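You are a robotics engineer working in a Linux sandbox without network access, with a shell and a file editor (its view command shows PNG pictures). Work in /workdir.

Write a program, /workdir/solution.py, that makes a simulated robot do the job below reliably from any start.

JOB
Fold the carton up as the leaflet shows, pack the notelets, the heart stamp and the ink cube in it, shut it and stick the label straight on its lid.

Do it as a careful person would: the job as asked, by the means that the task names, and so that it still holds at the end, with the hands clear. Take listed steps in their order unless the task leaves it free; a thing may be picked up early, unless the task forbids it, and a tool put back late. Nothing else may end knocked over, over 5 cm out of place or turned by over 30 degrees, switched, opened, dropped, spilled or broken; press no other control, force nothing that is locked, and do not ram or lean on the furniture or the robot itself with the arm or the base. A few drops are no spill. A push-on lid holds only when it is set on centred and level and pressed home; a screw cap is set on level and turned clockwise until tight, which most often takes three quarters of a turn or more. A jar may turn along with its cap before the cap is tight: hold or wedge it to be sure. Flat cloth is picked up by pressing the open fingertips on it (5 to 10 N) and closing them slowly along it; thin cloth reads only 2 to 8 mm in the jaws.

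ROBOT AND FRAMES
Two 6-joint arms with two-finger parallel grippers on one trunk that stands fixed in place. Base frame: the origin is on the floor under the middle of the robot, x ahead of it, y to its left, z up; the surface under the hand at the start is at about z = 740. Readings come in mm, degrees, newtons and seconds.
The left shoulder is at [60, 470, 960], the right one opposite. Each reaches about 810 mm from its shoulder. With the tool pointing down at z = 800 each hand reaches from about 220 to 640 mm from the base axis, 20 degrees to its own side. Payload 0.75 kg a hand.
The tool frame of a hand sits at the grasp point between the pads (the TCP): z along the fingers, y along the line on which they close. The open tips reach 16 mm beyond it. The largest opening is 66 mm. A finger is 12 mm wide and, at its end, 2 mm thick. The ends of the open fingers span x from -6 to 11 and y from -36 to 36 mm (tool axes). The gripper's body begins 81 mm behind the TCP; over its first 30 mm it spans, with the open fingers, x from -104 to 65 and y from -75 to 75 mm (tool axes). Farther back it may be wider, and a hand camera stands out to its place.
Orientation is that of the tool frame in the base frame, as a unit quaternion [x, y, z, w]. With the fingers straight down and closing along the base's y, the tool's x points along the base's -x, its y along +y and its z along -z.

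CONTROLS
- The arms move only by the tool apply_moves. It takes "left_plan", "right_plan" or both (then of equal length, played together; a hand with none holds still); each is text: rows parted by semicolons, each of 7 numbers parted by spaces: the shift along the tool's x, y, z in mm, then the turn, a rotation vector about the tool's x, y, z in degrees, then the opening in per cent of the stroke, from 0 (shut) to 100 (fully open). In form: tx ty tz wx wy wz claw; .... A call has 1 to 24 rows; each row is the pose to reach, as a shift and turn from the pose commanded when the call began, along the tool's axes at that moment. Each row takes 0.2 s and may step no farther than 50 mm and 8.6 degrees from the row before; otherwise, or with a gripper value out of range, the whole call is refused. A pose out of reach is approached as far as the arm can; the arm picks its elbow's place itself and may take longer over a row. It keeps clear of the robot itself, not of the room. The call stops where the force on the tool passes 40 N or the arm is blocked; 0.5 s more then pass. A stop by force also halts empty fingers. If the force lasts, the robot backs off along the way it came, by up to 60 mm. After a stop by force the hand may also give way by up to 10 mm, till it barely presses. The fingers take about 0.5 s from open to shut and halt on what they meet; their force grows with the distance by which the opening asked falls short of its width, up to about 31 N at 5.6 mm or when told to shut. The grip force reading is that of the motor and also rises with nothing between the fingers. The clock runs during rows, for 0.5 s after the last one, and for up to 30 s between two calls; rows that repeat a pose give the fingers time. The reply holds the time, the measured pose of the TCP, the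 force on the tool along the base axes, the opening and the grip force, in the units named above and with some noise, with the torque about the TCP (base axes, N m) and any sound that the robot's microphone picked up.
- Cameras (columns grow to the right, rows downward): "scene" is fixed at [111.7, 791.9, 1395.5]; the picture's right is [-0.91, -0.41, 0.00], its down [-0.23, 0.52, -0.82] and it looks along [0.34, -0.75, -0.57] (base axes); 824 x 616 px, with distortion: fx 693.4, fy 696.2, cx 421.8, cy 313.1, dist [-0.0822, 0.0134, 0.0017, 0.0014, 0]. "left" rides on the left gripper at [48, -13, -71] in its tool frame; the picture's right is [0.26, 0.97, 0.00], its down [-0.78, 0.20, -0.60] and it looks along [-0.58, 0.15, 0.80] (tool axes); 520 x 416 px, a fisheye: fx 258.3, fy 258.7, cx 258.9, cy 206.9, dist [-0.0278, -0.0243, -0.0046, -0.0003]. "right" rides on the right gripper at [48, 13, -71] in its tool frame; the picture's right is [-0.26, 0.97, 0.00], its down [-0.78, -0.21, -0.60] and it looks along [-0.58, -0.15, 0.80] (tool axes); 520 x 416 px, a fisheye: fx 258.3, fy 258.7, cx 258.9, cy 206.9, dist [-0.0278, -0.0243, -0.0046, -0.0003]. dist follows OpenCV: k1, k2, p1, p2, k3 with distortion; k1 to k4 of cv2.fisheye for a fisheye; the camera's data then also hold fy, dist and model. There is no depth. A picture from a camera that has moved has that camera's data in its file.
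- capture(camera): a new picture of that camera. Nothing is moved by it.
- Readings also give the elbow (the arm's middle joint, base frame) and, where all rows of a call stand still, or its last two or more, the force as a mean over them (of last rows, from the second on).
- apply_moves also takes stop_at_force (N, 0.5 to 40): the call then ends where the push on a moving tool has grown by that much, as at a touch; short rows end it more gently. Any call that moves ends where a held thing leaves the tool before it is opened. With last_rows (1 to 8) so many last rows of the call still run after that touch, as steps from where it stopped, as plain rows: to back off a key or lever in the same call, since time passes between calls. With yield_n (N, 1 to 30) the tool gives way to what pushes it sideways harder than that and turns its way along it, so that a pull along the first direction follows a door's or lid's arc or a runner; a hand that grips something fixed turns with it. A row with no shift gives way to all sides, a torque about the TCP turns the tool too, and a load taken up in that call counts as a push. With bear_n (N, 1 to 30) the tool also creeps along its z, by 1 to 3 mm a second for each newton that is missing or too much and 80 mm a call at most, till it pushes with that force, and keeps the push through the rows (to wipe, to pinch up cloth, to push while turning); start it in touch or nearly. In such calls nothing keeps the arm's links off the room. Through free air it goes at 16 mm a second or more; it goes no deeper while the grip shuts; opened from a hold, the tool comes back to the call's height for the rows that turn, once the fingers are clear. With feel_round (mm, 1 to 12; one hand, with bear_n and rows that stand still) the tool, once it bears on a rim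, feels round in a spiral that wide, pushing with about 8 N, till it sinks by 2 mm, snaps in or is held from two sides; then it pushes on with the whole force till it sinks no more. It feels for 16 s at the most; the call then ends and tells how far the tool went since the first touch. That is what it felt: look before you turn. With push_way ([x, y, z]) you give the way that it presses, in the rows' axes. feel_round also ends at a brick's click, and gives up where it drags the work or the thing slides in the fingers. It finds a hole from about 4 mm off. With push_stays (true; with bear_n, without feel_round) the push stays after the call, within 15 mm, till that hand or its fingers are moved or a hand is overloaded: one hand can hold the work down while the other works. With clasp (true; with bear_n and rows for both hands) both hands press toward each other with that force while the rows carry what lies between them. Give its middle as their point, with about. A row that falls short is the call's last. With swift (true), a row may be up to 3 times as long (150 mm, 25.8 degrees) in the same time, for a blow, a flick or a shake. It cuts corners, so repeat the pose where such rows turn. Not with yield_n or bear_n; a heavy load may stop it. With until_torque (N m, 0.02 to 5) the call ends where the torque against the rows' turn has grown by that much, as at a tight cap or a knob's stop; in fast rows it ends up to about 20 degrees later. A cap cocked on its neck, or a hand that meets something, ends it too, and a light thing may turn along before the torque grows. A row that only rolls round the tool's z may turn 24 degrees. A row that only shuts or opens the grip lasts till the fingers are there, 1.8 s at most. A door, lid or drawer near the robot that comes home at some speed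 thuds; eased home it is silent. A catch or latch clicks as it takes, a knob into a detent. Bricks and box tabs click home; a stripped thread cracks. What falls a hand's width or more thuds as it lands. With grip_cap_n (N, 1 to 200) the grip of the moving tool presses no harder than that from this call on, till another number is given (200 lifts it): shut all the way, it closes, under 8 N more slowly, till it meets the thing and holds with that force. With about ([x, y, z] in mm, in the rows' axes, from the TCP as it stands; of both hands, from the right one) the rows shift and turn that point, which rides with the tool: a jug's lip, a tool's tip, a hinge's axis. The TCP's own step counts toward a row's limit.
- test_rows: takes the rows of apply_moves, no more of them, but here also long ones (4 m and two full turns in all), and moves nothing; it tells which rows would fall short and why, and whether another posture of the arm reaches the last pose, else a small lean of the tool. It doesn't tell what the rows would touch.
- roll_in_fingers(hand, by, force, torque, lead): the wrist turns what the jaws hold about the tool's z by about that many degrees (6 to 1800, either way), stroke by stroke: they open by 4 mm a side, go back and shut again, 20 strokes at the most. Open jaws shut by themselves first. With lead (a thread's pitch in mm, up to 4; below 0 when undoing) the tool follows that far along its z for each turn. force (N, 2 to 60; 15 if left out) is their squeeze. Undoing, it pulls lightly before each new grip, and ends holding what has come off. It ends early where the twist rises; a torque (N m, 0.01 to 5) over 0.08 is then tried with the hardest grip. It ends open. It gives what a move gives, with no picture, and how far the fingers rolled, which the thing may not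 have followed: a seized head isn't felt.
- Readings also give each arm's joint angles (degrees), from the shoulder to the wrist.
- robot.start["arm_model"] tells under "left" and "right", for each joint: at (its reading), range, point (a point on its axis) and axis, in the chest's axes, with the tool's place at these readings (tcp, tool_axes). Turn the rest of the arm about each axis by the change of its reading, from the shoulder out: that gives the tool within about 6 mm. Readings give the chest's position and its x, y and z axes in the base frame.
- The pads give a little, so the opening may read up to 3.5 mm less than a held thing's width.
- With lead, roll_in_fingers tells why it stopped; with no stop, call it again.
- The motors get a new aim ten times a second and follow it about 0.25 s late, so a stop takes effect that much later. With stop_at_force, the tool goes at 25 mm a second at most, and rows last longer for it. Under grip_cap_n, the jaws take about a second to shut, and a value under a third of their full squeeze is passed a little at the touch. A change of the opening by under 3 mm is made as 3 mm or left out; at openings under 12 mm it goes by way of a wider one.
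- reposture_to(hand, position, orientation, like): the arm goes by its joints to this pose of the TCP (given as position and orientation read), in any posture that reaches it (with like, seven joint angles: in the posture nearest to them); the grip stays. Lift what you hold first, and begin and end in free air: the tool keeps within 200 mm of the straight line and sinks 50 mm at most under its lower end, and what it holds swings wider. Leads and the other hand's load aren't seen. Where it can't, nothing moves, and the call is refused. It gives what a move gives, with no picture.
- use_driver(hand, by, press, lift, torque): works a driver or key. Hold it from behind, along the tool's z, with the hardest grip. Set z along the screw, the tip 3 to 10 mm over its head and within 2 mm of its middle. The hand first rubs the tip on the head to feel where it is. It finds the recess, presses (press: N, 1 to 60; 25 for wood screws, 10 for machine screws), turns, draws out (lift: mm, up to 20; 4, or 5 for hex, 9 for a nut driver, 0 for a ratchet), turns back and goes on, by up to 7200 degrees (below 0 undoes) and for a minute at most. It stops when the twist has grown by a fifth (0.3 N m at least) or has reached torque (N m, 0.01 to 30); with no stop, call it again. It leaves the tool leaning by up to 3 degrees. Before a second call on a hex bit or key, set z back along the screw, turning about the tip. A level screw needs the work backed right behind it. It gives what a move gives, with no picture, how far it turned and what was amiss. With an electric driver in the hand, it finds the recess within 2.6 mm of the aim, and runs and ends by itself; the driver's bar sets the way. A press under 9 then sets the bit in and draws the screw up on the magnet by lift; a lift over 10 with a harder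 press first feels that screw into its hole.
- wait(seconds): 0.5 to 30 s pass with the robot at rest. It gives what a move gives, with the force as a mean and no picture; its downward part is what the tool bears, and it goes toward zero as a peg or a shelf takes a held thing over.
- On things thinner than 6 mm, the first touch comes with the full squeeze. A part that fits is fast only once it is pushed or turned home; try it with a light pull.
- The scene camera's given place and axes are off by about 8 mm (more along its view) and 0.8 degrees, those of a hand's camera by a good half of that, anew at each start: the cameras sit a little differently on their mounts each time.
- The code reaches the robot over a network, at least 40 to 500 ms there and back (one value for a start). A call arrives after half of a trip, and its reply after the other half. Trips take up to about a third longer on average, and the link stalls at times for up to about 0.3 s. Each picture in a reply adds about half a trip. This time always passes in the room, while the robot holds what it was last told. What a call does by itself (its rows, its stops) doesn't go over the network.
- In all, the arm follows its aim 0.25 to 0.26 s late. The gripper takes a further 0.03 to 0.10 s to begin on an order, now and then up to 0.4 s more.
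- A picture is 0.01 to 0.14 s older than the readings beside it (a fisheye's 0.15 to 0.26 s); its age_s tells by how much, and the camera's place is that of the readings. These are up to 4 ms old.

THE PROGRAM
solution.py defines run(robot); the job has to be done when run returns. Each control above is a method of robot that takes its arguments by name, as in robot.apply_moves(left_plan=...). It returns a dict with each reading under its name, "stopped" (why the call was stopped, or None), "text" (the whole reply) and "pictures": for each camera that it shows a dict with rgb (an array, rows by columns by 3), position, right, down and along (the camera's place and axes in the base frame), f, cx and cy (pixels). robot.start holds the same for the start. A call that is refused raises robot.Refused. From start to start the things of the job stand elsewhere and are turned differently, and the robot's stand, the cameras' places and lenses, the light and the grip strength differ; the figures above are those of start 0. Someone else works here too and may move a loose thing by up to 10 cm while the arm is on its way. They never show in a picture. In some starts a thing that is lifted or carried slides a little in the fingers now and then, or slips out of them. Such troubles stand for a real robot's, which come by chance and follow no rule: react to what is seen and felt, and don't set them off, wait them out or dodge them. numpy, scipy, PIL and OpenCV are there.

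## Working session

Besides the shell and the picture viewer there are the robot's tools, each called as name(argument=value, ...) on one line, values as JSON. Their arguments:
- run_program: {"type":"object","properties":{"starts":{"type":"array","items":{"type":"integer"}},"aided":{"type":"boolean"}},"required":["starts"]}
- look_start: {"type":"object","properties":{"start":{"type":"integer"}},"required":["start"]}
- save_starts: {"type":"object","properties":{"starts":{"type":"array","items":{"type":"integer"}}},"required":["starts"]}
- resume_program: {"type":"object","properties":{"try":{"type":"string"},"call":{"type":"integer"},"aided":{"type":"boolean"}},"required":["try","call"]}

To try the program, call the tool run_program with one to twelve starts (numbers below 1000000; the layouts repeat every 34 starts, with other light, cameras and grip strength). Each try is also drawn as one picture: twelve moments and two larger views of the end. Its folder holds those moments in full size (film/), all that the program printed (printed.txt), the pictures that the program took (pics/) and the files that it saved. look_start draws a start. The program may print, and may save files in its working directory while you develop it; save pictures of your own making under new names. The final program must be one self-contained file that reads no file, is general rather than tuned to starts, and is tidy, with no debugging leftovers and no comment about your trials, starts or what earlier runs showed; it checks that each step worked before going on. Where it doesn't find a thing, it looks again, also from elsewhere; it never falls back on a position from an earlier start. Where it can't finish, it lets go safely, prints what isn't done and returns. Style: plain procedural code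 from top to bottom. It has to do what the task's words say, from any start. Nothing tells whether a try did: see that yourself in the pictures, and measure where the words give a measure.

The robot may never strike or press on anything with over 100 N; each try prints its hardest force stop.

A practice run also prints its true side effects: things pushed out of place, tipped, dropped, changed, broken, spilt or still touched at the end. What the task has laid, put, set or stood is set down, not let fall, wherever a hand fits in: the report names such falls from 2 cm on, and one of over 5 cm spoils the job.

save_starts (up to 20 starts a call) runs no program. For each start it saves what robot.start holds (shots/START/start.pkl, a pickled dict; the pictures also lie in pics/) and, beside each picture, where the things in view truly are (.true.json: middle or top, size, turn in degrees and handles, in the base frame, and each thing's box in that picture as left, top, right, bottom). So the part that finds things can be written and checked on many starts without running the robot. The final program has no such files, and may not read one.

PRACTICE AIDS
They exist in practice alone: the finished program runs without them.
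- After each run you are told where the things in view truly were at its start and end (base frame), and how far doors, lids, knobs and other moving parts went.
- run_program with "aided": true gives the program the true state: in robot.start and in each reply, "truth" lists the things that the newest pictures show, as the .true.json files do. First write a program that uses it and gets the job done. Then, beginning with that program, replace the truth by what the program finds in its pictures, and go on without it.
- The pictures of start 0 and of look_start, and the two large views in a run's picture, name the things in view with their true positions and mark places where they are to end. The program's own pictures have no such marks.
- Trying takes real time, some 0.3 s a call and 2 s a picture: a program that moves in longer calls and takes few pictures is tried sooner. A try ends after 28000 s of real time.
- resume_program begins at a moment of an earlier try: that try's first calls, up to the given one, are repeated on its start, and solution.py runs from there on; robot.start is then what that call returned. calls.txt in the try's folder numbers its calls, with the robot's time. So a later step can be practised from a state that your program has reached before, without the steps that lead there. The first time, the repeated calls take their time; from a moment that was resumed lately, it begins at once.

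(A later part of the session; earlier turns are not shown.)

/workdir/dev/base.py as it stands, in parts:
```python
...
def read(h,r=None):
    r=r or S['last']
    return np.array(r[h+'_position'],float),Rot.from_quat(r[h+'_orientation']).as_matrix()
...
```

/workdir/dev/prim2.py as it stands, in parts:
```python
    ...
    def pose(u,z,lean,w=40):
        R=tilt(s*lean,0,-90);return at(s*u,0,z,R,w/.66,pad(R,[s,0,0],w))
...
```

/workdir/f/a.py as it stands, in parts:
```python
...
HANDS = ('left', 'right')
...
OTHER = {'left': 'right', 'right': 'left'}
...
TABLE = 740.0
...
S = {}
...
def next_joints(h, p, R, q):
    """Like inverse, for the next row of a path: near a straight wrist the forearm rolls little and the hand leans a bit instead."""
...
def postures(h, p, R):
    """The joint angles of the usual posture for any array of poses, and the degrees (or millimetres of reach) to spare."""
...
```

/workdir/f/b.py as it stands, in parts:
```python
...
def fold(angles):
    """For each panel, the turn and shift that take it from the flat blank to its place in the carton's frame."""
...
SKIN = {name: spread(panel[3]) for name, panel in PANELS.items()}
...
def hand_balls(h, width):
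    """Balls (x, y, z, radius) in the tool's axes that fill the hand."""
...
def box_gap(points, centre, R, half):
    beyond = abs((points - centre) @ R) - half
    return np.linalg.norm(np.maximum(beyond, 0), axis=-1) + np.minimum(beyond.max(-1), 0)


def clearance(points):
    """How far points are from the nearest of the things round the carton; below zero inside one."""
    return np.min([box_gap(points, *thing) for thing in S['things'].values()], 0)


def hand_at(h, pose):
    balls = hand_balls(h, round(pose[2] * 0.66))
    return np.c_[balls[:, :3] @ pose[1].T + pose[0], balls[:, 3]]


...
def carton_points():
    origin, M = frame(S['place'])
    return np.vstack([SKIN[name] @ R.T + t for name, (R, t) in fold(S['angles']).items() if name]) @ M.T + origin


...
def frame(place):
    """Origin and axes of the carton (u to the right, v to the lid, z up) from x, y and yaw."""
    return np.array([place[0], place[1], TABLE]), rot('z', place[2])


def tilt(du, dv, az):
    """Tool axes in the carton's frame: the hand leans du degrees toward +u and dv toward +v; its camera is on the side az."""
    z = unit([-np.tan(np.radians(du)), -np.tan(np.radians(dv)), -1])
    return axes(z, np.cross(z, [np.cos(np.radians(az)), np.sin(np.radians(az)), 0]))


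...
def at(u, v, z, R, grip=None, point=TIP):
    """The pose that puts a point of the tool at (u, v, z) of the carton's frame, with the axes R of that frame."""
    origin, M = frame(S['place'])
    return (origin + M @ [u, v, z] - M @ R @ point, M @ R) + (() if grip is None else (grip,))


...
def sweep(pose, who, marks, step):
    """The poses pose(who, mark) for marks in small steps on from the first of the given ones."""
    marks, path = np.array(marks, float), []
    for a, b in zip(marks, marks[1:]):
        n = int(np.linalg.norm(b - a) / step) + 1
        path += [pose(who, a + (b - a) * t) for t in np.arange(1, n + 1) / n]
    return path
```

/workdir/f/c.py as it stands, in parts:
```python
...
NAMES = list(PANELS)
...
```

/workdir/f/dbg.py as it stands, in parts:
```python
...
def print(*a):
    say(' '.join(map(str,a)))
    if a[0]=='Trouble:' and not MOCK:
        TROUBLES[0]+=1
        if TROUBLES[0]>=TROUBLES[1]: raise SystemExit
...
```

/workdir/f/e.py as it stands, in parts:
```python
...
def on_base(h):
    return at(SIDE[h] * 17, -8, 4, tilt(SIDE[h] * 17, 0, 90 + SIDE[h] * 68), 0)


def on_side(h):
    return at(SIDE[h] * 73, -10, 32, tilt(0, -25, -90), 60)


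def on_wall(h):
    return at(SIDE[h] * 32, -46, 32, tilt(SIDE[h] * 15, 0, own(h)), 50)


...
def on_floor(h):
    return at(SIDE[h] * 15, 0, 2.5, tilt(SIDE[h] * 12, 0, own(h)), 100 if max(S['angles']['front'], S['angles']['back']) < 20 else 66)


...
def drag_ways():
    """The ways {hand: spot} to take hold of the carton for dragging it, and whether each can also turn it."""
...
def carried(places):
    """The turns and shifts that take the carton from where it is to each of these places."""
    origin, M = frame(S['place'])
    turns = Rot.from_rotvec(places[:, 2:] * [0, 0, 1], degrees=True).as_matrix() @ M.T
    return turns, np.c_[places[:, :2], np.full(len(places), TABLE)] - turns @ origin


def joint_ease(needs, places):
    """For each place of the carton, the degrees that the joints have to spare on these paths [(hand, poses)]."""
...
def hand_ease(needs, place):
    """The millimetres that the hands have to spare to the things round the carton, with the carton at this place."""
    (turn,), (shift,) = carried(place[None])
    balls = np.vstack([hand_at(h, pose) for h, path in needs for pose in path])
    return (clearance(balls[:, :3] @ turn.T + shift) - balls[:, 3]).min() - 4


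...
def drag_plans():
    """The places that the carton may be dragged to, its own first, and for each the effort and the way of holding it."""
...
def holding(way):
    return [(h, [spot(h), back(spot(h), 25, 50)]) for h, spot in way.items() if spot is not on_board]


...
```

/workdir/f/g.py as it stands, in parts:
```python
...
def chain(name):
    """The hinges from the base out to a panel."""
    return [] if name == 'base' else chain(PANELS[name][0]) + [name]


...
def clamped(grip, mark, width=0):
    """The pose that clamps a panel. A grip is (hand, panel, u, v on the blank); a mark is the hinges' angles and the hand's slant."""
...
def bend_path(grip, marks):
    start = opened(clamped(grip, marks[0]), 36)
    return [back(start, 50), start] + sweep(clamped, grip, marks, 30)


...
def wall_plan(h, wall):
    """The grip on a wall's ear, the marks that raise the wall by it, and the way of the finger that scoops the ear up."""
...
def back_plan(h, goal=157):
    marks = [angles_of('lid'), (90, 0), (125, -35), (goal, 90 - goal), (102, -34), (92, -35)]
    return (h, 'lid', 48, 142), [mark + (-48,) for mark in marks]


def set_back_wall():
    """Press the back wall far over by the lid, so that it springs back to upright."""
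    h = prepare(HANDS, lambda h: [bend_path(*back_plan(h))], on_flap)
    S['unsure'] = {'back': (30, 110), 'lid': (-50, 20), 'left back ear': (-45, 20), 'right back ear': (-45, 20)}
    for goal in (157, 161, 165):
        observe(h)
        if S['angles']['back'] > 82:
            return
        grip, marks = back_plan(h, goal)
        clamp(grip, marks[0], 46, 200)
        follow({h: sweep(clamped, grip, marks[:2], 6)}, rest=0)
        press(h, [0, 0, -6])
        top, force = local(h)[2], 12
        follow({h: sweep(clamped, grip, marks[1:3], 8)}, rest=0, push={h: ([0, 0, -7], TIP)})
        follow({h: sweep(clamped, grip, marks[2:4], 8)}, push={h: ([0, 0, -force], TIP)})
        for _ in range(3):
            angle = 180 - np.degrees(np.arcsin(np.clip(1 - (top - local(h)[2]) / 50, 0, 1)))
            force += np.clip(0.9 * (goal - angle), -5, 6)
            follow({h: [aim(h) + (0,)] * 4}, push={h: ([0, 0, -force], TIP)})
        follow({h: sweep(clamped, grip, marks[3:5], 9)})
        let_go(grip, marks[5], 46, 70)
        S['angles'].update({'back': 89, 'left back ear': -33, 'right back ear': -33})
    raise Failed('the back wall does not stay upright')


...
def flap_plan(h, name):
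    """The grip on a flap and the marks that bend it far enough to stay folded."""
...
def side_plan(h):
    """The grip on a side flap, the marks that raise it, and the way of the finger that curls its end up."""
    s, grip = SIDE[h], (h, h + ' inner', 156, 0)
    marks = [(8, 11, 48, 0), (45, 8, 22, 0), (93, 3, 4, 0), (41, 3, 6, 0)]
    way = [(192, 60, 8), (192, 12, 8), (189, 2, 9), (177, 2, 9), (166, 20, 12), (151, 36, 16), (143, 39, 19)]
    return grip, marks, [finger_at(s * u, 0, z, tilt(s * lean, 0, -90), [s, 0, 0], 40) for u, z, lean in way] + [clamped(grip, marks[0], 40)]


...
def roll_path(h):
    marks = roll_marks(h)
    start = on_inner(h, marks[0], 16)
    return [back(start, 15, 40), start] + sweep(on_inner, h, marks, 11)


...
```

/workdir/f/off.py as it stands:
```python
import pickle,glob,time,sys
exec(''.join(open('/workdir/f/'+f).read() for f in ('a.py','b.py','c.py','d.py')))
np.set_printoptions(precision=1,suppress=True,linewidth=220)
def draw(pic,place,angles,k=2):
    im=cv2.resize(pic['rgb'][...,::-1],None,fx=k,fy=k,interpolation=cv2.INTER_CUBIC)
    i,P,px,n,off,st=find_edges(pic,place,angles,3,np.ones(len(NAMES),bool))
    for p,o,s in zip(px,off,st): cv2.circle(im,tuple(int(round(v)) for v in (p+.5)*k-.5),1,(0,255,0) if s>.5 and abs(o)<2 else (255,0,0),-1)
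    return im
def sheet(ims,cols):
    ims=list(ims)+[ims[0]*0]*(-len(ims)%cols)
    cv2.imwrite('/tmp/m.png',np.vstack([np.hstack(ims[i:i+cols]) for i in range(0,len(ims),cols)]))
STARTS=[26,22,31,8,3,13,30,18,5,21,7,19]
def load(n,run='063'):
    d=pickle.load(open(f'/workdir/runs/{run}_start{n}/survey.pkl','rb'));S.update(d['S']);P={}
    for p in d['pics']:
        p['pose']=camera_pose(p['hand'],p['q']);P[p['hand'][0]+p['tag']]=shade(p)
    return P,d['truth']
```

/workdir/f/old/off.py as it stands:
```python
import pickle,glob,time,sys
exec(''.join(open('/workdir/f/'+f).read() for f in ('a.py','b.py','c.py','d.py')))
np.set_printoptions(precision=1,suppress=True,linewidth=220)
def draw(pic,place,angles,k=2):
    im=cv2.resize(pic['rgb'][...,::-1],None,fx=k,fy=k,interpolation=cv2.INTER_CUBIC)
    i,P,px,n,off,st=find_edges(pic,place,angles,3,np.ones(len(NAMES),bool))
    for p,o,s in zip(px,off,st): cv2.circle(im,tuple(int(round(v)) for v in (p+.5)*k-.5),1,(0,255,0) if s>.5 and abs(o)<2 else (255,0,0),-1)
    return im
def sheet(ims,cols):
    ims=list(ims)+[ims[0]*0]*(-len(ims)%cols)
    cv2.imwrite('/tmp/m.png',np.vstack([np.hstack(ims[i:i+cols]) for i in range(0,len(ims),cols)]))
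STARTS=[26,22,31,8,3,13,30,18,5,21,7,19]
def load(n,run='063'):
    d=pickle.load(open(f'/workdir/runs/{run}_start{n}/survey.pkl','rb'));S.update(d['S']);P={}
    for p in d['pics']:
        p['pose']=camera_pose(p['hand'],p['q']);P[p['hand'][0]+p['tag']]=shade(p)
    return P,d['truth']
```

View /tmp/m.png

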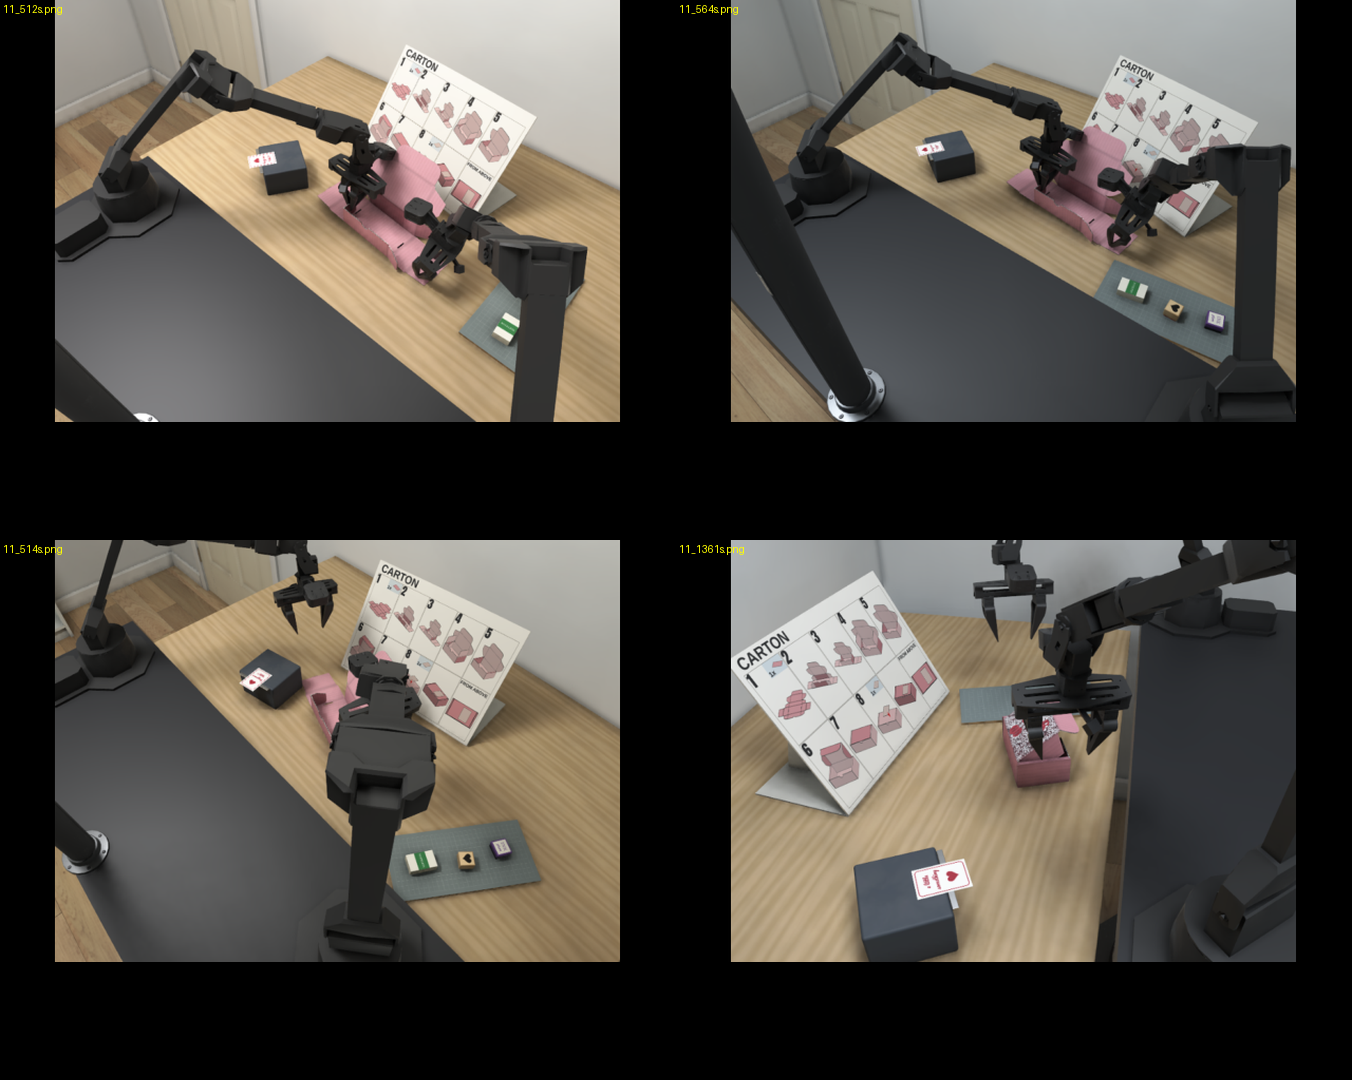

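```bash
cd /workdir/f; cat > t8.py <<'E'
exec(open('off.py').read());exec(open('e.py').read());exec(open('g.py').read())
def loadmark(run,k):
    st=pickle.load(open(f'/workdir/runs/{run}/mark_{k}.pkl','rb'));S.update(st);S['holds']={h:globals()[f] for h,f in S['holds'].items()}
def jpath(h,path):
    q=postures(h,*path[0][:2])[0]
    for p,R,g in path:
        q2,miss=next_joints(h,p,R,q+S['offset'][h]);q2-=S['offset'][h];print(q2,'miss %.1f'%miss,'step %.0f'%abs(q2-q).max(),postures(h,p,R)[0]);q=q2
if __name__=='__main__':
    loadmark('066_start45',5);print(S['model']['left']['range'].T,S['offset'],S['place'])
    grip,marks=flap_plan('left','left front ear')
    jpath('left',sweep(clamped,grip,marks[:-1],7))
E
python3 t8.py; grep -n "^25[0-6]" ../runs/066_start45/calls.txt | cut -c1-250
```

```text
[[-175. -104.    2. -175. -105. -175.]
 [ 175.   70.  178.  175.  126.  175.]] {'left': array([ 0.9, -0. ,  0.3, -0.7, -1.2,  0.1]), 'right': array([-0.9, -0.4,  0.4,  1.3,  1.5,  0.5])} [404.   36.3 -81.1]
[ 47.4  31.1 102.7   8.   42.1 149.1] miss 0.0 step 0 [ 47.4  31.1 102.7   8.   42.2 149.2]
[ 46.7  31.4 102.1   8.7  42.8 141.4] miss 0.0 step 8 [ 46.8  31.4 102.    8.7  42.8 141.5]
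[ 46.2  31.8 101.3   9.3  43.6 134. ] miss 0.0 step 7 [ 46.2  31.8 101.2   9.3  43.6 134.1]
[ 45.7  32.4 100.3   9.8  44.5 126.7] miss 0.0 step 7 [ 45.7  32.4 100.3   9.7  44.6 126.8]
[ 45.3  32.9  99.2  10.1  45.6 119.6] miss 0.0 step 7 [ 45.3  32.9  99.1  10.   45.7 119.7]
[ 45.   33.6  97.9  10.2  46.8 112.8] miss 0.0 step 7 [ 45.   33.6  97.9  10.1  46.9 112.9]
[ 44.7  34.3  96.5  10.2  48.1 106.1] miss 0.0 step 7 [ 44.7  34.3  96.5  10.1  48.2 106.2]
[44.6 35.  95.  10.1 49.5 99.6] miss 0.0 step 6 [44.6 35.  95.  10.  49.5 99.7]
[44.5 35.8 93.5  9.8 50.9 93.3] miss 0.0 step 6 [44.5 35.8 93.5  9.8 50.9 93.4]
[44.4 36.7 91.7  9.7 52.6 86.9] miss 0.0 step 6 [44.5 36.7 91.7  9.7 52.6 87. ]
[44.4 37.6 89.8  9.5 54.3 80.6] miss 0.0 step 6 [44.5 37.6 89.8  9.4 54.3 80.7]
[44.5 38.6 88.   9.2 55.9 74.5] miss 0.0 step 6 [44.6 38.6 88.   9.1 55.9 74.6]
[44.7 39.5 86.1  8.8 57.6 68.5] miss 0.0 step 6 [44.7 39.5 86.1  8.8 57.6 68.6]
[45.  40.5 84.3  8.3 59.2 62.6] miss 0.0 step 6 [45.  40.5 84.2  8.3 59.2 62.7]
[45.3 41.4 82.5  7.8 60.7 56.8] miss 0.0 step 6 [45.3 41.4 82.5  7.8 60.7 56.8]
[45.7 42.2 80.7  7.3 62.2 51. ] miss 0.0 step 6 [45.7 42.2 80.7  7.2 62.2 51.1]
[46.1 43.1 79.1  6.6 63.6 45.3] miss 0.0 step 6 [46.1 43.1 79.1  6.6 63.6 45.4]
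[46.6 43.8 77.6  6.  64.8 39.7] miss 0.0 step 6 [46.6 43.8 77.6  6.  64.8 39.7]
[47.2 44.5 76.2  5.3 65.9 34. ] miss 0.0 step 6 [47.2 44.5 76.2  5.3 65.9 34.1]
[47.8 45.1 75.   4.6 66.9 28.4] miss 0.0 step 6 [47.8 45.1 75.   4.6 66.9 28.5]
[48.4 45.7 73.9  3.9 67.8 22.9] miss 0.0 step 6 [48.4 45.7 73.9  3.9 67.7 22.9]
[49.  46.1 73.1  3.1 68.4 17.3] miss 0.0 step 6 [49.  46.1 73.1  3.1 68.4 17.4]
[49.7 46.4 72.5  2.4 68.9 11.7] miss 0.0 step 6 [49.7 46.4 72.5  2.4 68.9 11.8]
[50.4 46.6 72.1  1.6 69.2  6.2] miss 0.0 step 6 [50.4 46.6 72.1  1.6 69.2  6.3]
[51.1 46.7 71.9  0.8 69.3  0.7] miss 0.0 step 6 [51.1 46.7 71.9  0.8 69.3  0.7]
250:250 452.9 s capture
251:251 459.0 s apply_moves
252:252 460.7 s apply_moves
253:253 462.1 s apply_moves
254:254 465.1 s apply_moves
255:255 470.1 s apply_moves
256:256 471.0 s apply_moves
```

```bash
cd /workdir/f; python3 - <<'E'
import pickle,glob,numpy as np
np.set_printoptions(precision=0,suppress=True)
for r in ('066_start45','066_start47'):
    for k in range(1,6):
        m=pickle.load(open(f'../runs/{r}/mark_{k}.pkl','rb'));print(k,m['reply']['left_joint angles'],m['joints']['left'],m['reply']['right_joint angles'],m['holds'])
    for n in (250,267,271,241,258,262):
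        try: d=pickle.load(open(f'../runs/{r}/trk_{n}.pkl','rb'));print(n,d['pic']['hand'],d['pic']['q'])
        except Exception: pass
E
sed -n '/^   27[5-9]/,$p' ../runs/066_start45/log.txt | cut -c1-200; ls ../runs/066_start45/pics | tail -12
```

```text
1 [28.6, -7.5, 0.0, 100.4, 0.8, 87.2, 29.4] [ 29.  -7. 100.   1.  87.  29.] [30.2, -6.3, 0.0, 99.3, -1.3, 85.2, 28.7] {}
2 [28.1, 9.9, 0.0, 107.6, 12.0, 60.2, -76.1] [ 28.  10. 108.  12.  60. -76.] [52.4, 34.4, 0.0, 104.7, 22.7, 24.9, -52.4] {'right': 'on_flap'}
3 [26.8, 27.9, 0.0, 80.2, 10.9, 70.5, -77.1] [ 27.  28.  81.  11.  70. -77.] [41.3, 38.3, 0.0, 96.5, 22.8, 30.8, -59.7] {'right': 'on_flap'}
4 [33.3, 9.8, 0.0, 107.9, 9.7, 56.4, -51.4] [ 33.  10. 108.  10.  56. -52.] [38.8, 43.5, 0.0, 86.0, 24.3, 42.1, -79.6] {'right': 'on_flap'}
5 [33.7, 9.1, 0.0, 108.7, 9.5, 56.0, -50.7] [ 34.  10. 108.   9.  56. -51.] [38.8, 43.5, 0.0, 86.0, 24.3, 42.2, -79.5] {'right': 'on_flap'}
250 left [ 34.   9. 109.  10.  56. -51.]
267 left [ 33.   9. 108.  10.  56. -52.]
271 left [ 29.  17.  98.  11.  61. -64.]
1 [29.1, -7.2, 0.0, 99.8, 2.7, 85.7, 29.2] [ 29.  -6. 100.   3.  85.  29.] [28.7, -7.0, 0.0, 99.8, -0.7, 87.9, 33.9] {}
2 [24.4, 6.8, 0.0, 111.7, 14.1, 56.8, -76.1] [ 24.   7. 112.  14.  57. -76.] [50.3, 39.5, 0.0, 93.4, 19.8, 34.7, -46.2] {'right': 'on_flap'}
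3 [24.0, 25.4, 0.0, 83.7, 13.1, 67.4, -79.3] [ 24.  25.  84.  13.  67. -80.] [41.5, 42.1, 0.0, 88.3, 20.4, 37.6, -49.6] {'right': 'on_flap'}
4 [34.7, 10.9, 0.0, 106.1, 11.6, 54.9, -51.2] [ 35.  11. 106.  12.  55. -51.] [36.8, 42.3, 0.0, 87.8, 24.7, 44.7, -74.5] {'right': 'on_flap'}
5 [35.2, 10.3, 0.0, 106.8, 11.6, 54.7, -50.3] [ 35.  10. 107.  12.  55. -51.] [36.8, 42.3, 0.0, 87.8, 24.7, 44.7, -74.2] {'right': 'on_flap'}
267 left [ 30.  16.  98.  13.  59. -63.]
241 left [ 35.  10. 107.  12.  55. -51.]
258 left [ 35.   9. 107.  12.  54. -52.]
262 left [ 30.  16.  98.  13.  59. -63.]
   275 ['look', 'look', 'wait'] r[144.3   0.1   3.3] e[ 0.9 -0.9 -1.7] w66.0 g0 f[ 7.  5. 18.] rfe=-18 rbe=-31 fr=89 ba=87
 [276] l q0.91 [425  39 -89] e[-3.5 -3.1 -0.8] lfe 48/nan rbe -17/-31
   277 ['fold_flap', 'clamp', 'travel'] l[-95.6 -20.   72.8] e[-0.9  0.9 -0.2] w29.6 g0 f[-7.  6. -0.] r[144.1   0.8   3.3] e[ 0.9 -0.8 -1.7] w66.0 g0 f[ 6.  4. 17.] lfe=46 rfe=-18 rbe=-31 lbe=-25
   278 ['fold_flap', 'clamp', 'go'] l[-91.3 -25.3  23. ] e[-0.7  1.2 -0.4] w29.6 g0 f[ 2. -1.  3.] r[144.1   0.7   3.3] e[ 0.9 -0.9 -1.7] w66.0 g0 f[ 4.  6. 18.] lfe=46 rfe=-18 lbe=-25 rbe=-31
   279 ['fold_flap', 'clamp', 'go'] l[-90.2 -26.9  20.3] e[ 0.4 -0.3 -3. ] w1.0 g26 f[-3.  2.  2.] r[144.1   0.6   3.3] e[ 1.  -1.1 -1.7] w66.0 g0 f[-2. -1. 17.] lfe=48 rfe=-18 lbe=-25 rbe=-31
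   280 ['fold_flap', 'overbend'] l[-77.6   7.2  33.5] e[-26.4  40.4   9.7] w3.1 g8 f[ 5. -6. -1.] r[146.6  -0.2   4.1] e[ 3.4 -1.9 -0.8] w65.8 g0 f[-1. -1.  5.] lfe=82 ri=3 lbe=-25 rfe=-18 rbe=-31 fr=
   NOTE 280 stopped stopped in row 13 (left hand): the arm was blocked; the commanded pose is now the measured one
   NOTE 280 stopped in row 13 (left hand) the arm was blocked; the commanded pose is now the measured one
   281 ['fold_flap', 'overbend'] l[-76.4   5.5  33.5] e[ 1.2 -1.8  0. ] w1.4 g12 f[ 4. -4. -0.] r[145.6  -0.5   3.7] e[ 2.4 -2.2 -1.2] w66.0 g0 f[ 3.  3. 10.] lfe=88 ri=4 ro=-5 lbe=-25 rfe=-18 fr=86 r
Trouble: the arm was stopped stopped in row 13 (left hand): the arm was blocked; the commanded pose is now the measured one
end call 281 t 512
275_left.json
275_left.png
286_left.json
286_left.png
288_left.json
288_left.png
307_left.json
307_left.png
311_left.json
311_left.png
316_left.json
316_left.png
```

```bash
cd /workdir/f; cat > t9.py <<'E'
exec(open('t8.py').read().split("if __name__")[0])
def gaps(h,pose,angles,skip=()):
    """least gap between the hand's body (not the finger ends) and each panel"""
    B=hand_at(h,pose);loc=hand_balls(h,round(pose[2]*.66));origin,M=frame(S['place']);out={}
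    for name,(R,t) in fold(angles).items():
        if name and name not in skip:
            P=(SKIN[name]@R.T+t)@M.T+origin;d=cdist(B[:,:3],P).min(1)-B[:,3];i=d.argmin();out[name]=(d[i],loc[i,:3].round().astype(int).tolist())
    return out
def show(h,grip,marks,base,n=3):
    marks=np.array(marks,float)
    for a,b in zip(marks,marks[1:]):
        for t in np.arange(n+1)/n:
            m=a+(b-a)*t;ang={**base,**dict(zip(chain(grip[1]),m))};pose=clamped(grip,m)
            g=gaps(h,pose,ang,(grip[1],));o=OTHER[h];A=hand_at(h,pose);Bb=hand_at(o,HOLD(o))
            print(m.round(),' '.join('%s %.0f%s'%(k,v[0],v[1]) for k,v in g.items() if v[0]<12),'other %.0f'%(cdist(A[:,:3],Bb[:,:3])-A[:,3:]-Bb[:,3]).min())
if __name__=='__main__':
    loadmark('066_start45',5);HOLD=on_flap
    base=dict(front=90,back=89,lid=-30,**{h+' back ear':-30 for h in HANDS},**{h+' front ear':-17 for h in HANDS})
    S['angles'].update(base)
    grip,marks=flap_plan('left','left front ear');show('left',grip,marks[:3],base,5)
    print()
    show('left',grip,[(90,-17,-83),(90,45,-97),(90,100,-102),(90,150,-90)],base,4)
E
python3 t9.py
```

```text
[ 90. -17. -83.]  other 143
[ 90.  -5. -83.]  other 140
[ 90.   8. -83.]  other 137
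[ 90.  20. -83.]  other 136
[ 90.  33. -83.]  other 135
[ 90.  45. -83.]  other 120
[ 90.  45. -83.]  other 120
[ 90.  66. -83.]  other 99
[ 90.  87. -83.] lid 1[-82, 0, -122] tuck 1[-82, 0, -122] left wing 4[-82, 0, -122] other 85
[ 90. 108. -83.] lid 2[-82, 0, -122] tuck 0[-82, 0, -122] other 70
[ 90. 129. -83.] front 8[11, -5, -12] other 62
[ 90. 150. -83.] front 1[11, -5, -12] other 22

[ 90. -17. -83.]  other 143
[ 90.  -2. -86.]  other 134
[ 90.  14. -90.]  other 128
[ 90.  30. -94.] front 11[11, 5, -12] other 120
[ 90.  45. -97.] front 9[12, 7, -20] other 101
[ 90.  45. -97.] front 9[12, 7, -20] other 101
[ 90.  59. -98.] front 9[12, 7, -20] other 92
[  90.   72. -100.] front 8[12, -7, -20] other 89
[  90.   86. -101.] front 6[12, -7, -20] other 86
[  90.  100. -102.] front 4[12, -7, -20] other 86
[  90.  100. -102.] front 4[12, -7, -20] other 86
[ 90. 112. -99.] front 4[12, -7, -20] other 87
[ 90. 125. -96.] front 4[11, -5, -12] other 78
[ 90. 138. -93.] front 1[11, -5, -12] other 55
[ 90. 150. -90.] front -1[11, -5, -12] other 33
```

```bash
cd /workdir/f; cat > t10.py <<'E'
exec(open('t9.py').read().split("if __name__")[0])
loadmark('066_start45',5);HOLD=on_flap;h='left'
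def B(**k):
    base=dict.fromkeys(NAMES[1:],0.);
    for key,v in k.items():
        key=key.replace('_',' ')
        for n in ([key] if key in base else [s+' '+key for s in HANDS]): base[n]=v
    S['angles']=base;return dict(base)
base=B(front=90,back=89,lid=-26,back_ear=-30,front_ear=-17)
grip,marks=flap_plan(h,'left front ear');show(h,grip,[(90,-17,-83),(90,45,-87),(90,75,-95),(90,110,-95),(90,150,-84)],base,2)
print('back ear');base=B(front=90,back=89,lid=-28,back_ear=-30,front_ear=85);grip,marks=flap_plan(h,'left back ear');show(h,grip,marks[:3],base,4)
print('back');base=B(front=72,back=50);grip,marks=back_plan(h);show(h,grip,marks[:4],base,2)
print('wall');base=B();grip,marks,_=wall_plan(h,'back');show(h,grip,marks[:4],base,1)
base=B(back=55);grip,marks,_=wall_plan(h,'front');show(h,grip,marks[:4],base,1)
HOLD=on_base;print('side');base=B(front=90,back=89,lid=-28,back_ear=85,front_ear=85);grip,marks,_=side_plan(h);show(h,grip,marks[:3],base,2)
HOLD=on_side;print('wing');base=B(front=90,back=89,lid=-32,back_ear=90,front_ear=90,outer=90,top=90,inner=90);grip,marks=flap_plan(h,'left wing');show(h,grip,marks[:3],base,3)
print('tuck');base=B(front=90,back=89,lid=-32,back_ear=90,front_ear=90,outer=90,top=90,inner=90,wing=85);grip,marks=flap_plan(h,'tuck');show(h,grip,marks[:3],base,3)
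def pose_gaps(tag,h,poses,angles):
    for pose in poses:
        g=gaps(h,pose,angles);o=OTHER[h];A=hand_at(h,pose);Bb=hand_at(o,HOLD(o))
        print(tag,' '.join('%s %.0f%s'%(k,v[0],v[1]) for k,v in g.items() if v[0]<12 and v[1][2]<-5),'other %.0f'%(cdist(A[:,:3],Bb[:,:3])-A[:,3:]-Bb[:,3]).min())
pose_gaps('on_side',h,[on_side(h),on_wall(h)],{**base,'tuck':62})
HOLD=on_base;base=B(front=90,back=89,lid=-28,back_ear=85,front_ear=85,outer=45);pose_gaps('base/floor/wall',h,[on_base(h),on_floor(h),on_wall(h)],base)
pose_gaps('roll',h,roll_path(h)[::3]+[at(-69.5,0,21,tilt(0,-8,-90),20)],B(front=90,back=89,lid=-28,back_ear=85,front_ear=85))
HOLD=on_flap;pose_gaps('front',h,sweep(on_front,h,[[50],[153]],30),B(back=89,lid=-28))
E
python3 t10.py
```

```text
Traceback (most recent call last):
  File "/workdir/f/t10.py", line 1, in <module>
    exec(open('t9.py').read().split("if __name__")[0])
    ~~~~^^^^^^^^^^^^^^^^^^^^^^^^^^^^^^^^^^^^^^^^^^^^^^
  File "<string>", line 1
    exec(open('t8.py').read().split("
                                    ^
SyntaxError: unterminated string literal (detected at line 1)
```

```bash
cd /workdir/f; sed -i '1s/.*/exec(open("t9.py").read().rsplit("if __name__",1)[0])/' t10.py; python3 t10.py
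```

```text
[ 90. -17. -83.]  other 143
[ 90.  14. -85.]  other 134
[ 90.  45. -87.]  other 114
[ 90.  45. -87.]  other 114
[ 90.  60. -91.]  other 97
[ 90.  75. -95.] front 10[12, -7, -20] other 89
[ 90.  75. -95.] front 10[12, -7, -20] other 89
[ 90.  92. -95.] front 9[12, -7, -20] other 82
[ 90. 110. -95.] front 7[11, -5, -12] other 81
[ 90. 110. -95.] front 7[11, -5, -12] other 81
[ 90. 130. -90.] front 5[11, -5, -12] other 63
[ 90. 150. -84.] front 1[11, -5, -12] other 23
back ear
[ 89. -30.  56.] left wing 9[-6, 12, -54] other 170
[ 89. -11.  60.] left wing 4[-6, 12, -54] other 158
[90.  8. 64.] left wing 8[-5, 10, -42] other 145
[90. 26. 69.]  other 134
[90. 45. 73.]  other 128
[90. 45. 73.]  other 128
[90. 71. 73.] left front ear 11[10, -4, -4] other 101
[90. 98. 73.] left front ear 10[10, 4, -4] other 78
[ 90. 124.  73.]  other 58
[ 90. 150.  73.] back 5[-3, -5, -12] lid -2[-14, -60, -97] tuck -2[-14, -60, -97] other 62
back
[ 50.   0. -48.] tuck 10[-5, -8, -30] left wing 0[4, -7, -20] other 180
[ 70.   0. -48.] tuck 10[-5, 8, -30] left wing 0[4, 7, -20] other 159
[ 90.   0. -48.] tuck 10[-5, 8, -30] left wing 0[4, -7, -20] other 145
[ 90.   0. -48.] tuck 10[-5, 8, -30] left wing 0[4, -7, -20] other 145
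[108. -18. -48.] tuck 10[-5, -8, -30] left wing 0[4, -7, -20] other 143
[125. -35. -48.] tuck 10[-5, -8, -30] left wing 0[4, -7, -20] other 144
[125. -35. -48.] tuck 10[-5, -8, -30] left wing 0[4, -7, -20] other 144
[141. -51. -48.] tuck 10[-5, 8, -30] left wing 0[4, -7, -20] other 147
[157. -67. -48.] tuck 10[-5, -8, -30] left wing 0[4, -7, -20] other 153
wall
[ 0. 55. 20.]  other 192
[50. 45. 42.]  other 170
[50. 45. 42.]  other 170
[85. 15. 60.] tuck 11[-82, 0, -122] left wing 7[-6, 12, -54] other 158
[85. 15. 60.] tuck 11[-82, 0, -122] left wing 7[-6, 12, -54] other 158
[104.   0.  60.] tuck 11[-82, 0, -122] left wing 9[-5, -10, -42] other 151
[  0.  55. -10.]  other 181
[ 60.  42. -35.]  other 180
[ 60.  42. -35.]  other 180
[ 90.  10. -62.]  other 165
[ 90.  10. -62.]  other 165
[124.  -5. -62.]  other 177
side
[ 8. 11. 48.  0.]  other 117
[26. 10. 35.  0.]  other 110
[45.  8. 22.  0.]  other 101
[45.  8. 22.  0.]  other 101
[69.  6. 13.  0.]  other 66
[93.  3.  4.  0.]  other 14
wing
[ 89. -32.   0.  50.]  other 150
[ 89. -21.  10.  58.]  other 137
[ 89. -11.  20.  65.]  other 122
[89.  0. 30. 73.]  other 90
[89.  0. 30. 73.]  other 90
[89.  0. 69. 73.]  other 56
[ 89.   0. 109.  73.]  other 20
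[ 89.   0. 148.  73.] lid 6[-4, -7, -20] tuck 1[-6, -12, -54] other 5
tuck
[ 89. -32.   0. -22.]  other 118
[ 89. -33.  18. -22.]  other 111
[ 89. -34.  37. -22.]  other 101
[ 89. -35.  55. -22.]  other 75
[ 89. -35.  55. -22.]  other 75
[ 89. -48.  75. -22.]  other 57
[ 89. -62.  95. -22.]  other 37
[ 89. -75. 115. -22.] left wing 10[14, -8, -30] other 22
on_side front 10[12, -27, -20] other -6
on_side  other 2
base/floor/wall lid 8[14, -60, -97] left wing 9[14, -60, -97] other -13
base/floor/wall front 6[16, -32, -42] back 6[16, 32, -42] lid 2[14, 60, -97] left wing 9[14, 60, -97] other -32
base/floor/wall  other 11
roll  other 148
roll  other 111
roll  other 73
roll  other 53
roll  other 44
roll  other 39
roll  other 31
roll  other 21
roll  other 8
front  other 80
front  other 69
front  other 58
front  other 51
```

```bash
cd /workdir/f; grep -h "NOTE" ../runs/06[46]*/log.txt | grep -v "left the tool\|blocked" | cut -c1-150 | sed 's/NOTE [0-9]*//' | sort | uniq -c; cat > t11.py <<'E'
exec(open("t9.py").read().rsplit("if __name__",1)[0])
loadmark('066_start56',6);h='left'
print(S['place'],{k:(v[0].round(),np.degrees(np.arctan2(v[1][1,0],v[1][0,0])).round()) for k,v in S['things'].items()},S['table edge'])
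P=carton_points()
print({k:round(box_gap(P,*v).min()) for k,v in S['things'].items()})
places,effort,ways=drag_plans()
print('finite',np.isfinite(effort).sum(),'<20',(effort<20).sum())
for way,t in drag_ways():
    nd=holding(way);print({h:f.__name__ for h,f in way.items()},joint_ease(nd,places[:1]),hand_ease(nd,places[0]))
needs=[(h,bend_path(*flap_plan(h,'left back ear')))]+holding({'right':on_flap})
j=joint_ease(needs,places);ok=np.flatnonzero((j>0)&(effort<30));print(len(ok))
points=P[::4];rows=[]
for i in ok:
    turns, shifts = carried(S['place'] + np.outer([0.15, 0.3, 0.5, 0.75, 1], places[i] - S['place']))
    moved = points @ turns.transpose(0, 2, 1) + shifts[:, None]
    e=(j[i],clearance(moved[-1]).min()-2,moved[-1][moved[-1][:, 2] < TABLE + 5, 0].min() - S['table edge'] + 12,hand_ease(needs,places[i]),hand_ease(holding(ways[i]),places[i]))
    rows.append((min(e),places[i],np.round(e),(clearance(moved) < 2).sum(1),effort[i]))
for r in sorted(rows,key=lambda r:-r[0])[:12]: print(r)
E
python3 t11.py
```

```text
      2     heard click
[ 411.4  -23.7 -110.1] {'stand': (array([-20.,   0., 633.]), np.float64(0.0)), 'board': (array([ 350., -465.,  720.]), np.float64(54.0)), 'leaflet': (array([684., -74., 845.]), np.float64(-84.0)), 'notelets': (array([ 282., -418.,  755.]), np.float64(60.0)), 'heart stamp': (array([ 349., -476.,  757.]), np.float64(-132.0)), 'ink cube': (array([ 424., -509.,  756.]), np.float64(-118.0)), 'feeder': (array([357., 185., 778.]), np.float64(-79.0)), 'label': (array([309., 177., 815.]), np.float64(-79.0))} 195.0
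{'stand': 134, 'board': 148, 'leaflet': 35, 'notelets': 213, 'heart stamp': 253, 'ink cube': 283, 'feeder': 4, 'label': 108}
finite 4941 <20 4941
{'left': 'on_wall'} [22.3] 33.65567889802611
{'right': 'on_wall'} [15.1] 96.3209937065619
{'left': 'on_floor'} [7.2] 61.08419664191473
{'right': 'on_floor'} [18.4] 114.22367215328367
1415
(np.float64(1.6349000201632435), array([ 296.,  -72., -100.]), array([ 2.,  9., 42.,  6., 32.]), array([3, 4, 3, 1, 0]), np.float64(4.055981866874957))
(np.float64(-2.0470519350360448), array([ 284.,  -72., -100.]), array([ 2.,  8., 30., -2., 23.]), array([4, 5, 3, 1, 0]), np.float64(4.147810658784751))
(np.float64(-4.713872741372143), array([452.,  40., -90.]), array([  2.,  -5., 214.,   5.,  16.]), array([ 1,  3, 11, 13, 16]), np.float64(3.713272968552461))
(np.float64(-4.713872741372143), array([452.,  56., -90.]), array([  4.,  -5., 214.,  -1.,   2.]), array([ 1,  5,  9, 14, 18]), np.float64(3.817372809842781))
(np.float64(-4.713872741372143), array([476.,  56., -80.]), array([  4.,  -5., 225.,   7.,  16.]), array([ 1,  4,  9, 14, 15]), np.float64(3.9915417048412736))
(np.float64(-4.713872741372143), array([476.,  72., -80.]), array([  8.,  -5., 225.,   8.,   3.]), array([ 1,  8, 12, 16, 27]), np.float64(4.085413976288593))
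(np.float64(-4.964866700193767), array([296., -72., -60.]), array([ 2., -4., -5., -3.,  4.]), array([ 7, 12, 10,  0,  2]), np.float64(4.33585179215795))
(np.float64(-5.15194954459403), array([ 308.,  -56., -100.]), array([ 3., -5., 54., -5., 38.]), array([2, 6, 6, 6, 3]), np.float64(3.918284781451267))
(np.float64(-5.952211631477098), array([440.,  24., -90.]), array([  3.,  -6., 202.,  -1.,  20.]), array([ 1,  3, 10, 20, 27]), np.float64(3.5721042920296355))
(np.float64(-5.952211631477098), array([440.,  40., -90.]), array([  5.,  -6., 202.,  -4.,  14.]), array([ 1,  4, 16, 23, 29]), np.float64(3.6716259835217064))
(np.float64(-5.952211631477098), array([464.,  72., -80.]), array([ 10.,  -6., 213.,  -1.,   1.]), array([ 2, 10, 18, 27, 48]), np.float64(4.039515169099415))
(np.float64(-6.159154918878464), array([464.,  56., -80.]), array([  7.,  -6., 213.,  -2.,  15.]), array([ 2,  7, 15, 23, 32]), np.float64(3.9410313624267084))
```

```bash
cd /workdir/f; cat >> t11.py <<'E'
print()
for place in ([360,-100,-90],[360,-100,-110],[330,-60,-90]):
    S['place']=np.array(place,float);print(place)
    for hh,path in [(h,bend_path(*flap_plan(h,'left back ear')))]+holding({'right':on_flap}):
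        for pose in path: print('  ',hh,postures(hh,*pose[:2])[0].round(),round(float(postures(hh,*pose[:2])[1])))
E
python3 t11.py | tail -42
```

```text
[360, -100, -90]
   left [ 38.  61.  45.  36.  79. -90.] 9
   left [ 41.  65.  45.  37.  74. -90.] 5
   left [ 46.  50.  70.  30.  49. -69.] 20
   left [ 52.  45.  77.  11.  38. -28.] 25
   left [58. 47. 73. -9. 43. 15.] 23
   left [ 62.  50.  66. -19.  51.  50.] 20
   left [ 64.  58.  51. -22.  66.  77.] 12
   left [ 65.  78.  11. -21.  93.  96.] -8
   left [ 63.  78.  11. -19. 100. 121.] -45
   left [ 65.  77.  12. -21.  92.  94.] -7
   left [ 64.  56.  55. -21.  63.  72.] 14
   right [ 28.  25. 124.  39.  26. -98.] 45
   right [ 26.  13. 123.  28.  37. -86.] 55
[360, -100, -110]
   left [ 39.  78.  11.  33. 103. -94.] -73
   left [ 42.  81.  11.  33.  99. -94.] -63
   left [ 44.  72.  26.  26.  79. -75.] -2
   left [ 49.  56.  56.  16.  55. -52.] 14
   left [ 54.  53.  62.   1.  49. -15.] 17
   left [ 58.  53.  61. -11.  50.  22.] 17
   left [ 62.  59.  50. -18.  61.  53.] 11
   left [ 63.  78.  11. -21.  87.  76.] -8
   left [ 64.  78.  11. -21.  94. 101.] -45
   left [ 63.  73.  21. -20.  81.  75.] -3
   left [ 61.  57.  53. -17.  58.  47.] 13
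   right [ 37.  20. 136.  54.  12. -86.] 42
   right [ 36.   5. 136.  25.  24. -57.] 42
[330, -60, -90]
   left [ 36.  49.  68.  38.  71. -99.] 21
   left [  39.   53.   69.   40.   66. -100.] 17
   left [ 45.  42.  87.  35.  43. -77.] 28
   left [ 52.  38.  93.  14.  31. -33.] 32
   left [ 58.  39.  90. -10.  35.  16.] 31
   left [ 63.  41.  84. -21.  43.  54.] 29
   left [ 65.  47.  73. -24.  56.  81.] 23
   left [ 66.  56.  56. -22.  72. 104.] 14
   left [ 64.  69.  29. -18.  91. 123.] 1
   left [ 66.  55.  58. -22.  70. 102.] 15
   left [ 65.  46.  75. -23.  53.  76.] 24
   right [ 36.  25. 125.  41.  23. -91.] 45
   right [ 35.  12. 125.  28.  34. -77.] 53
```

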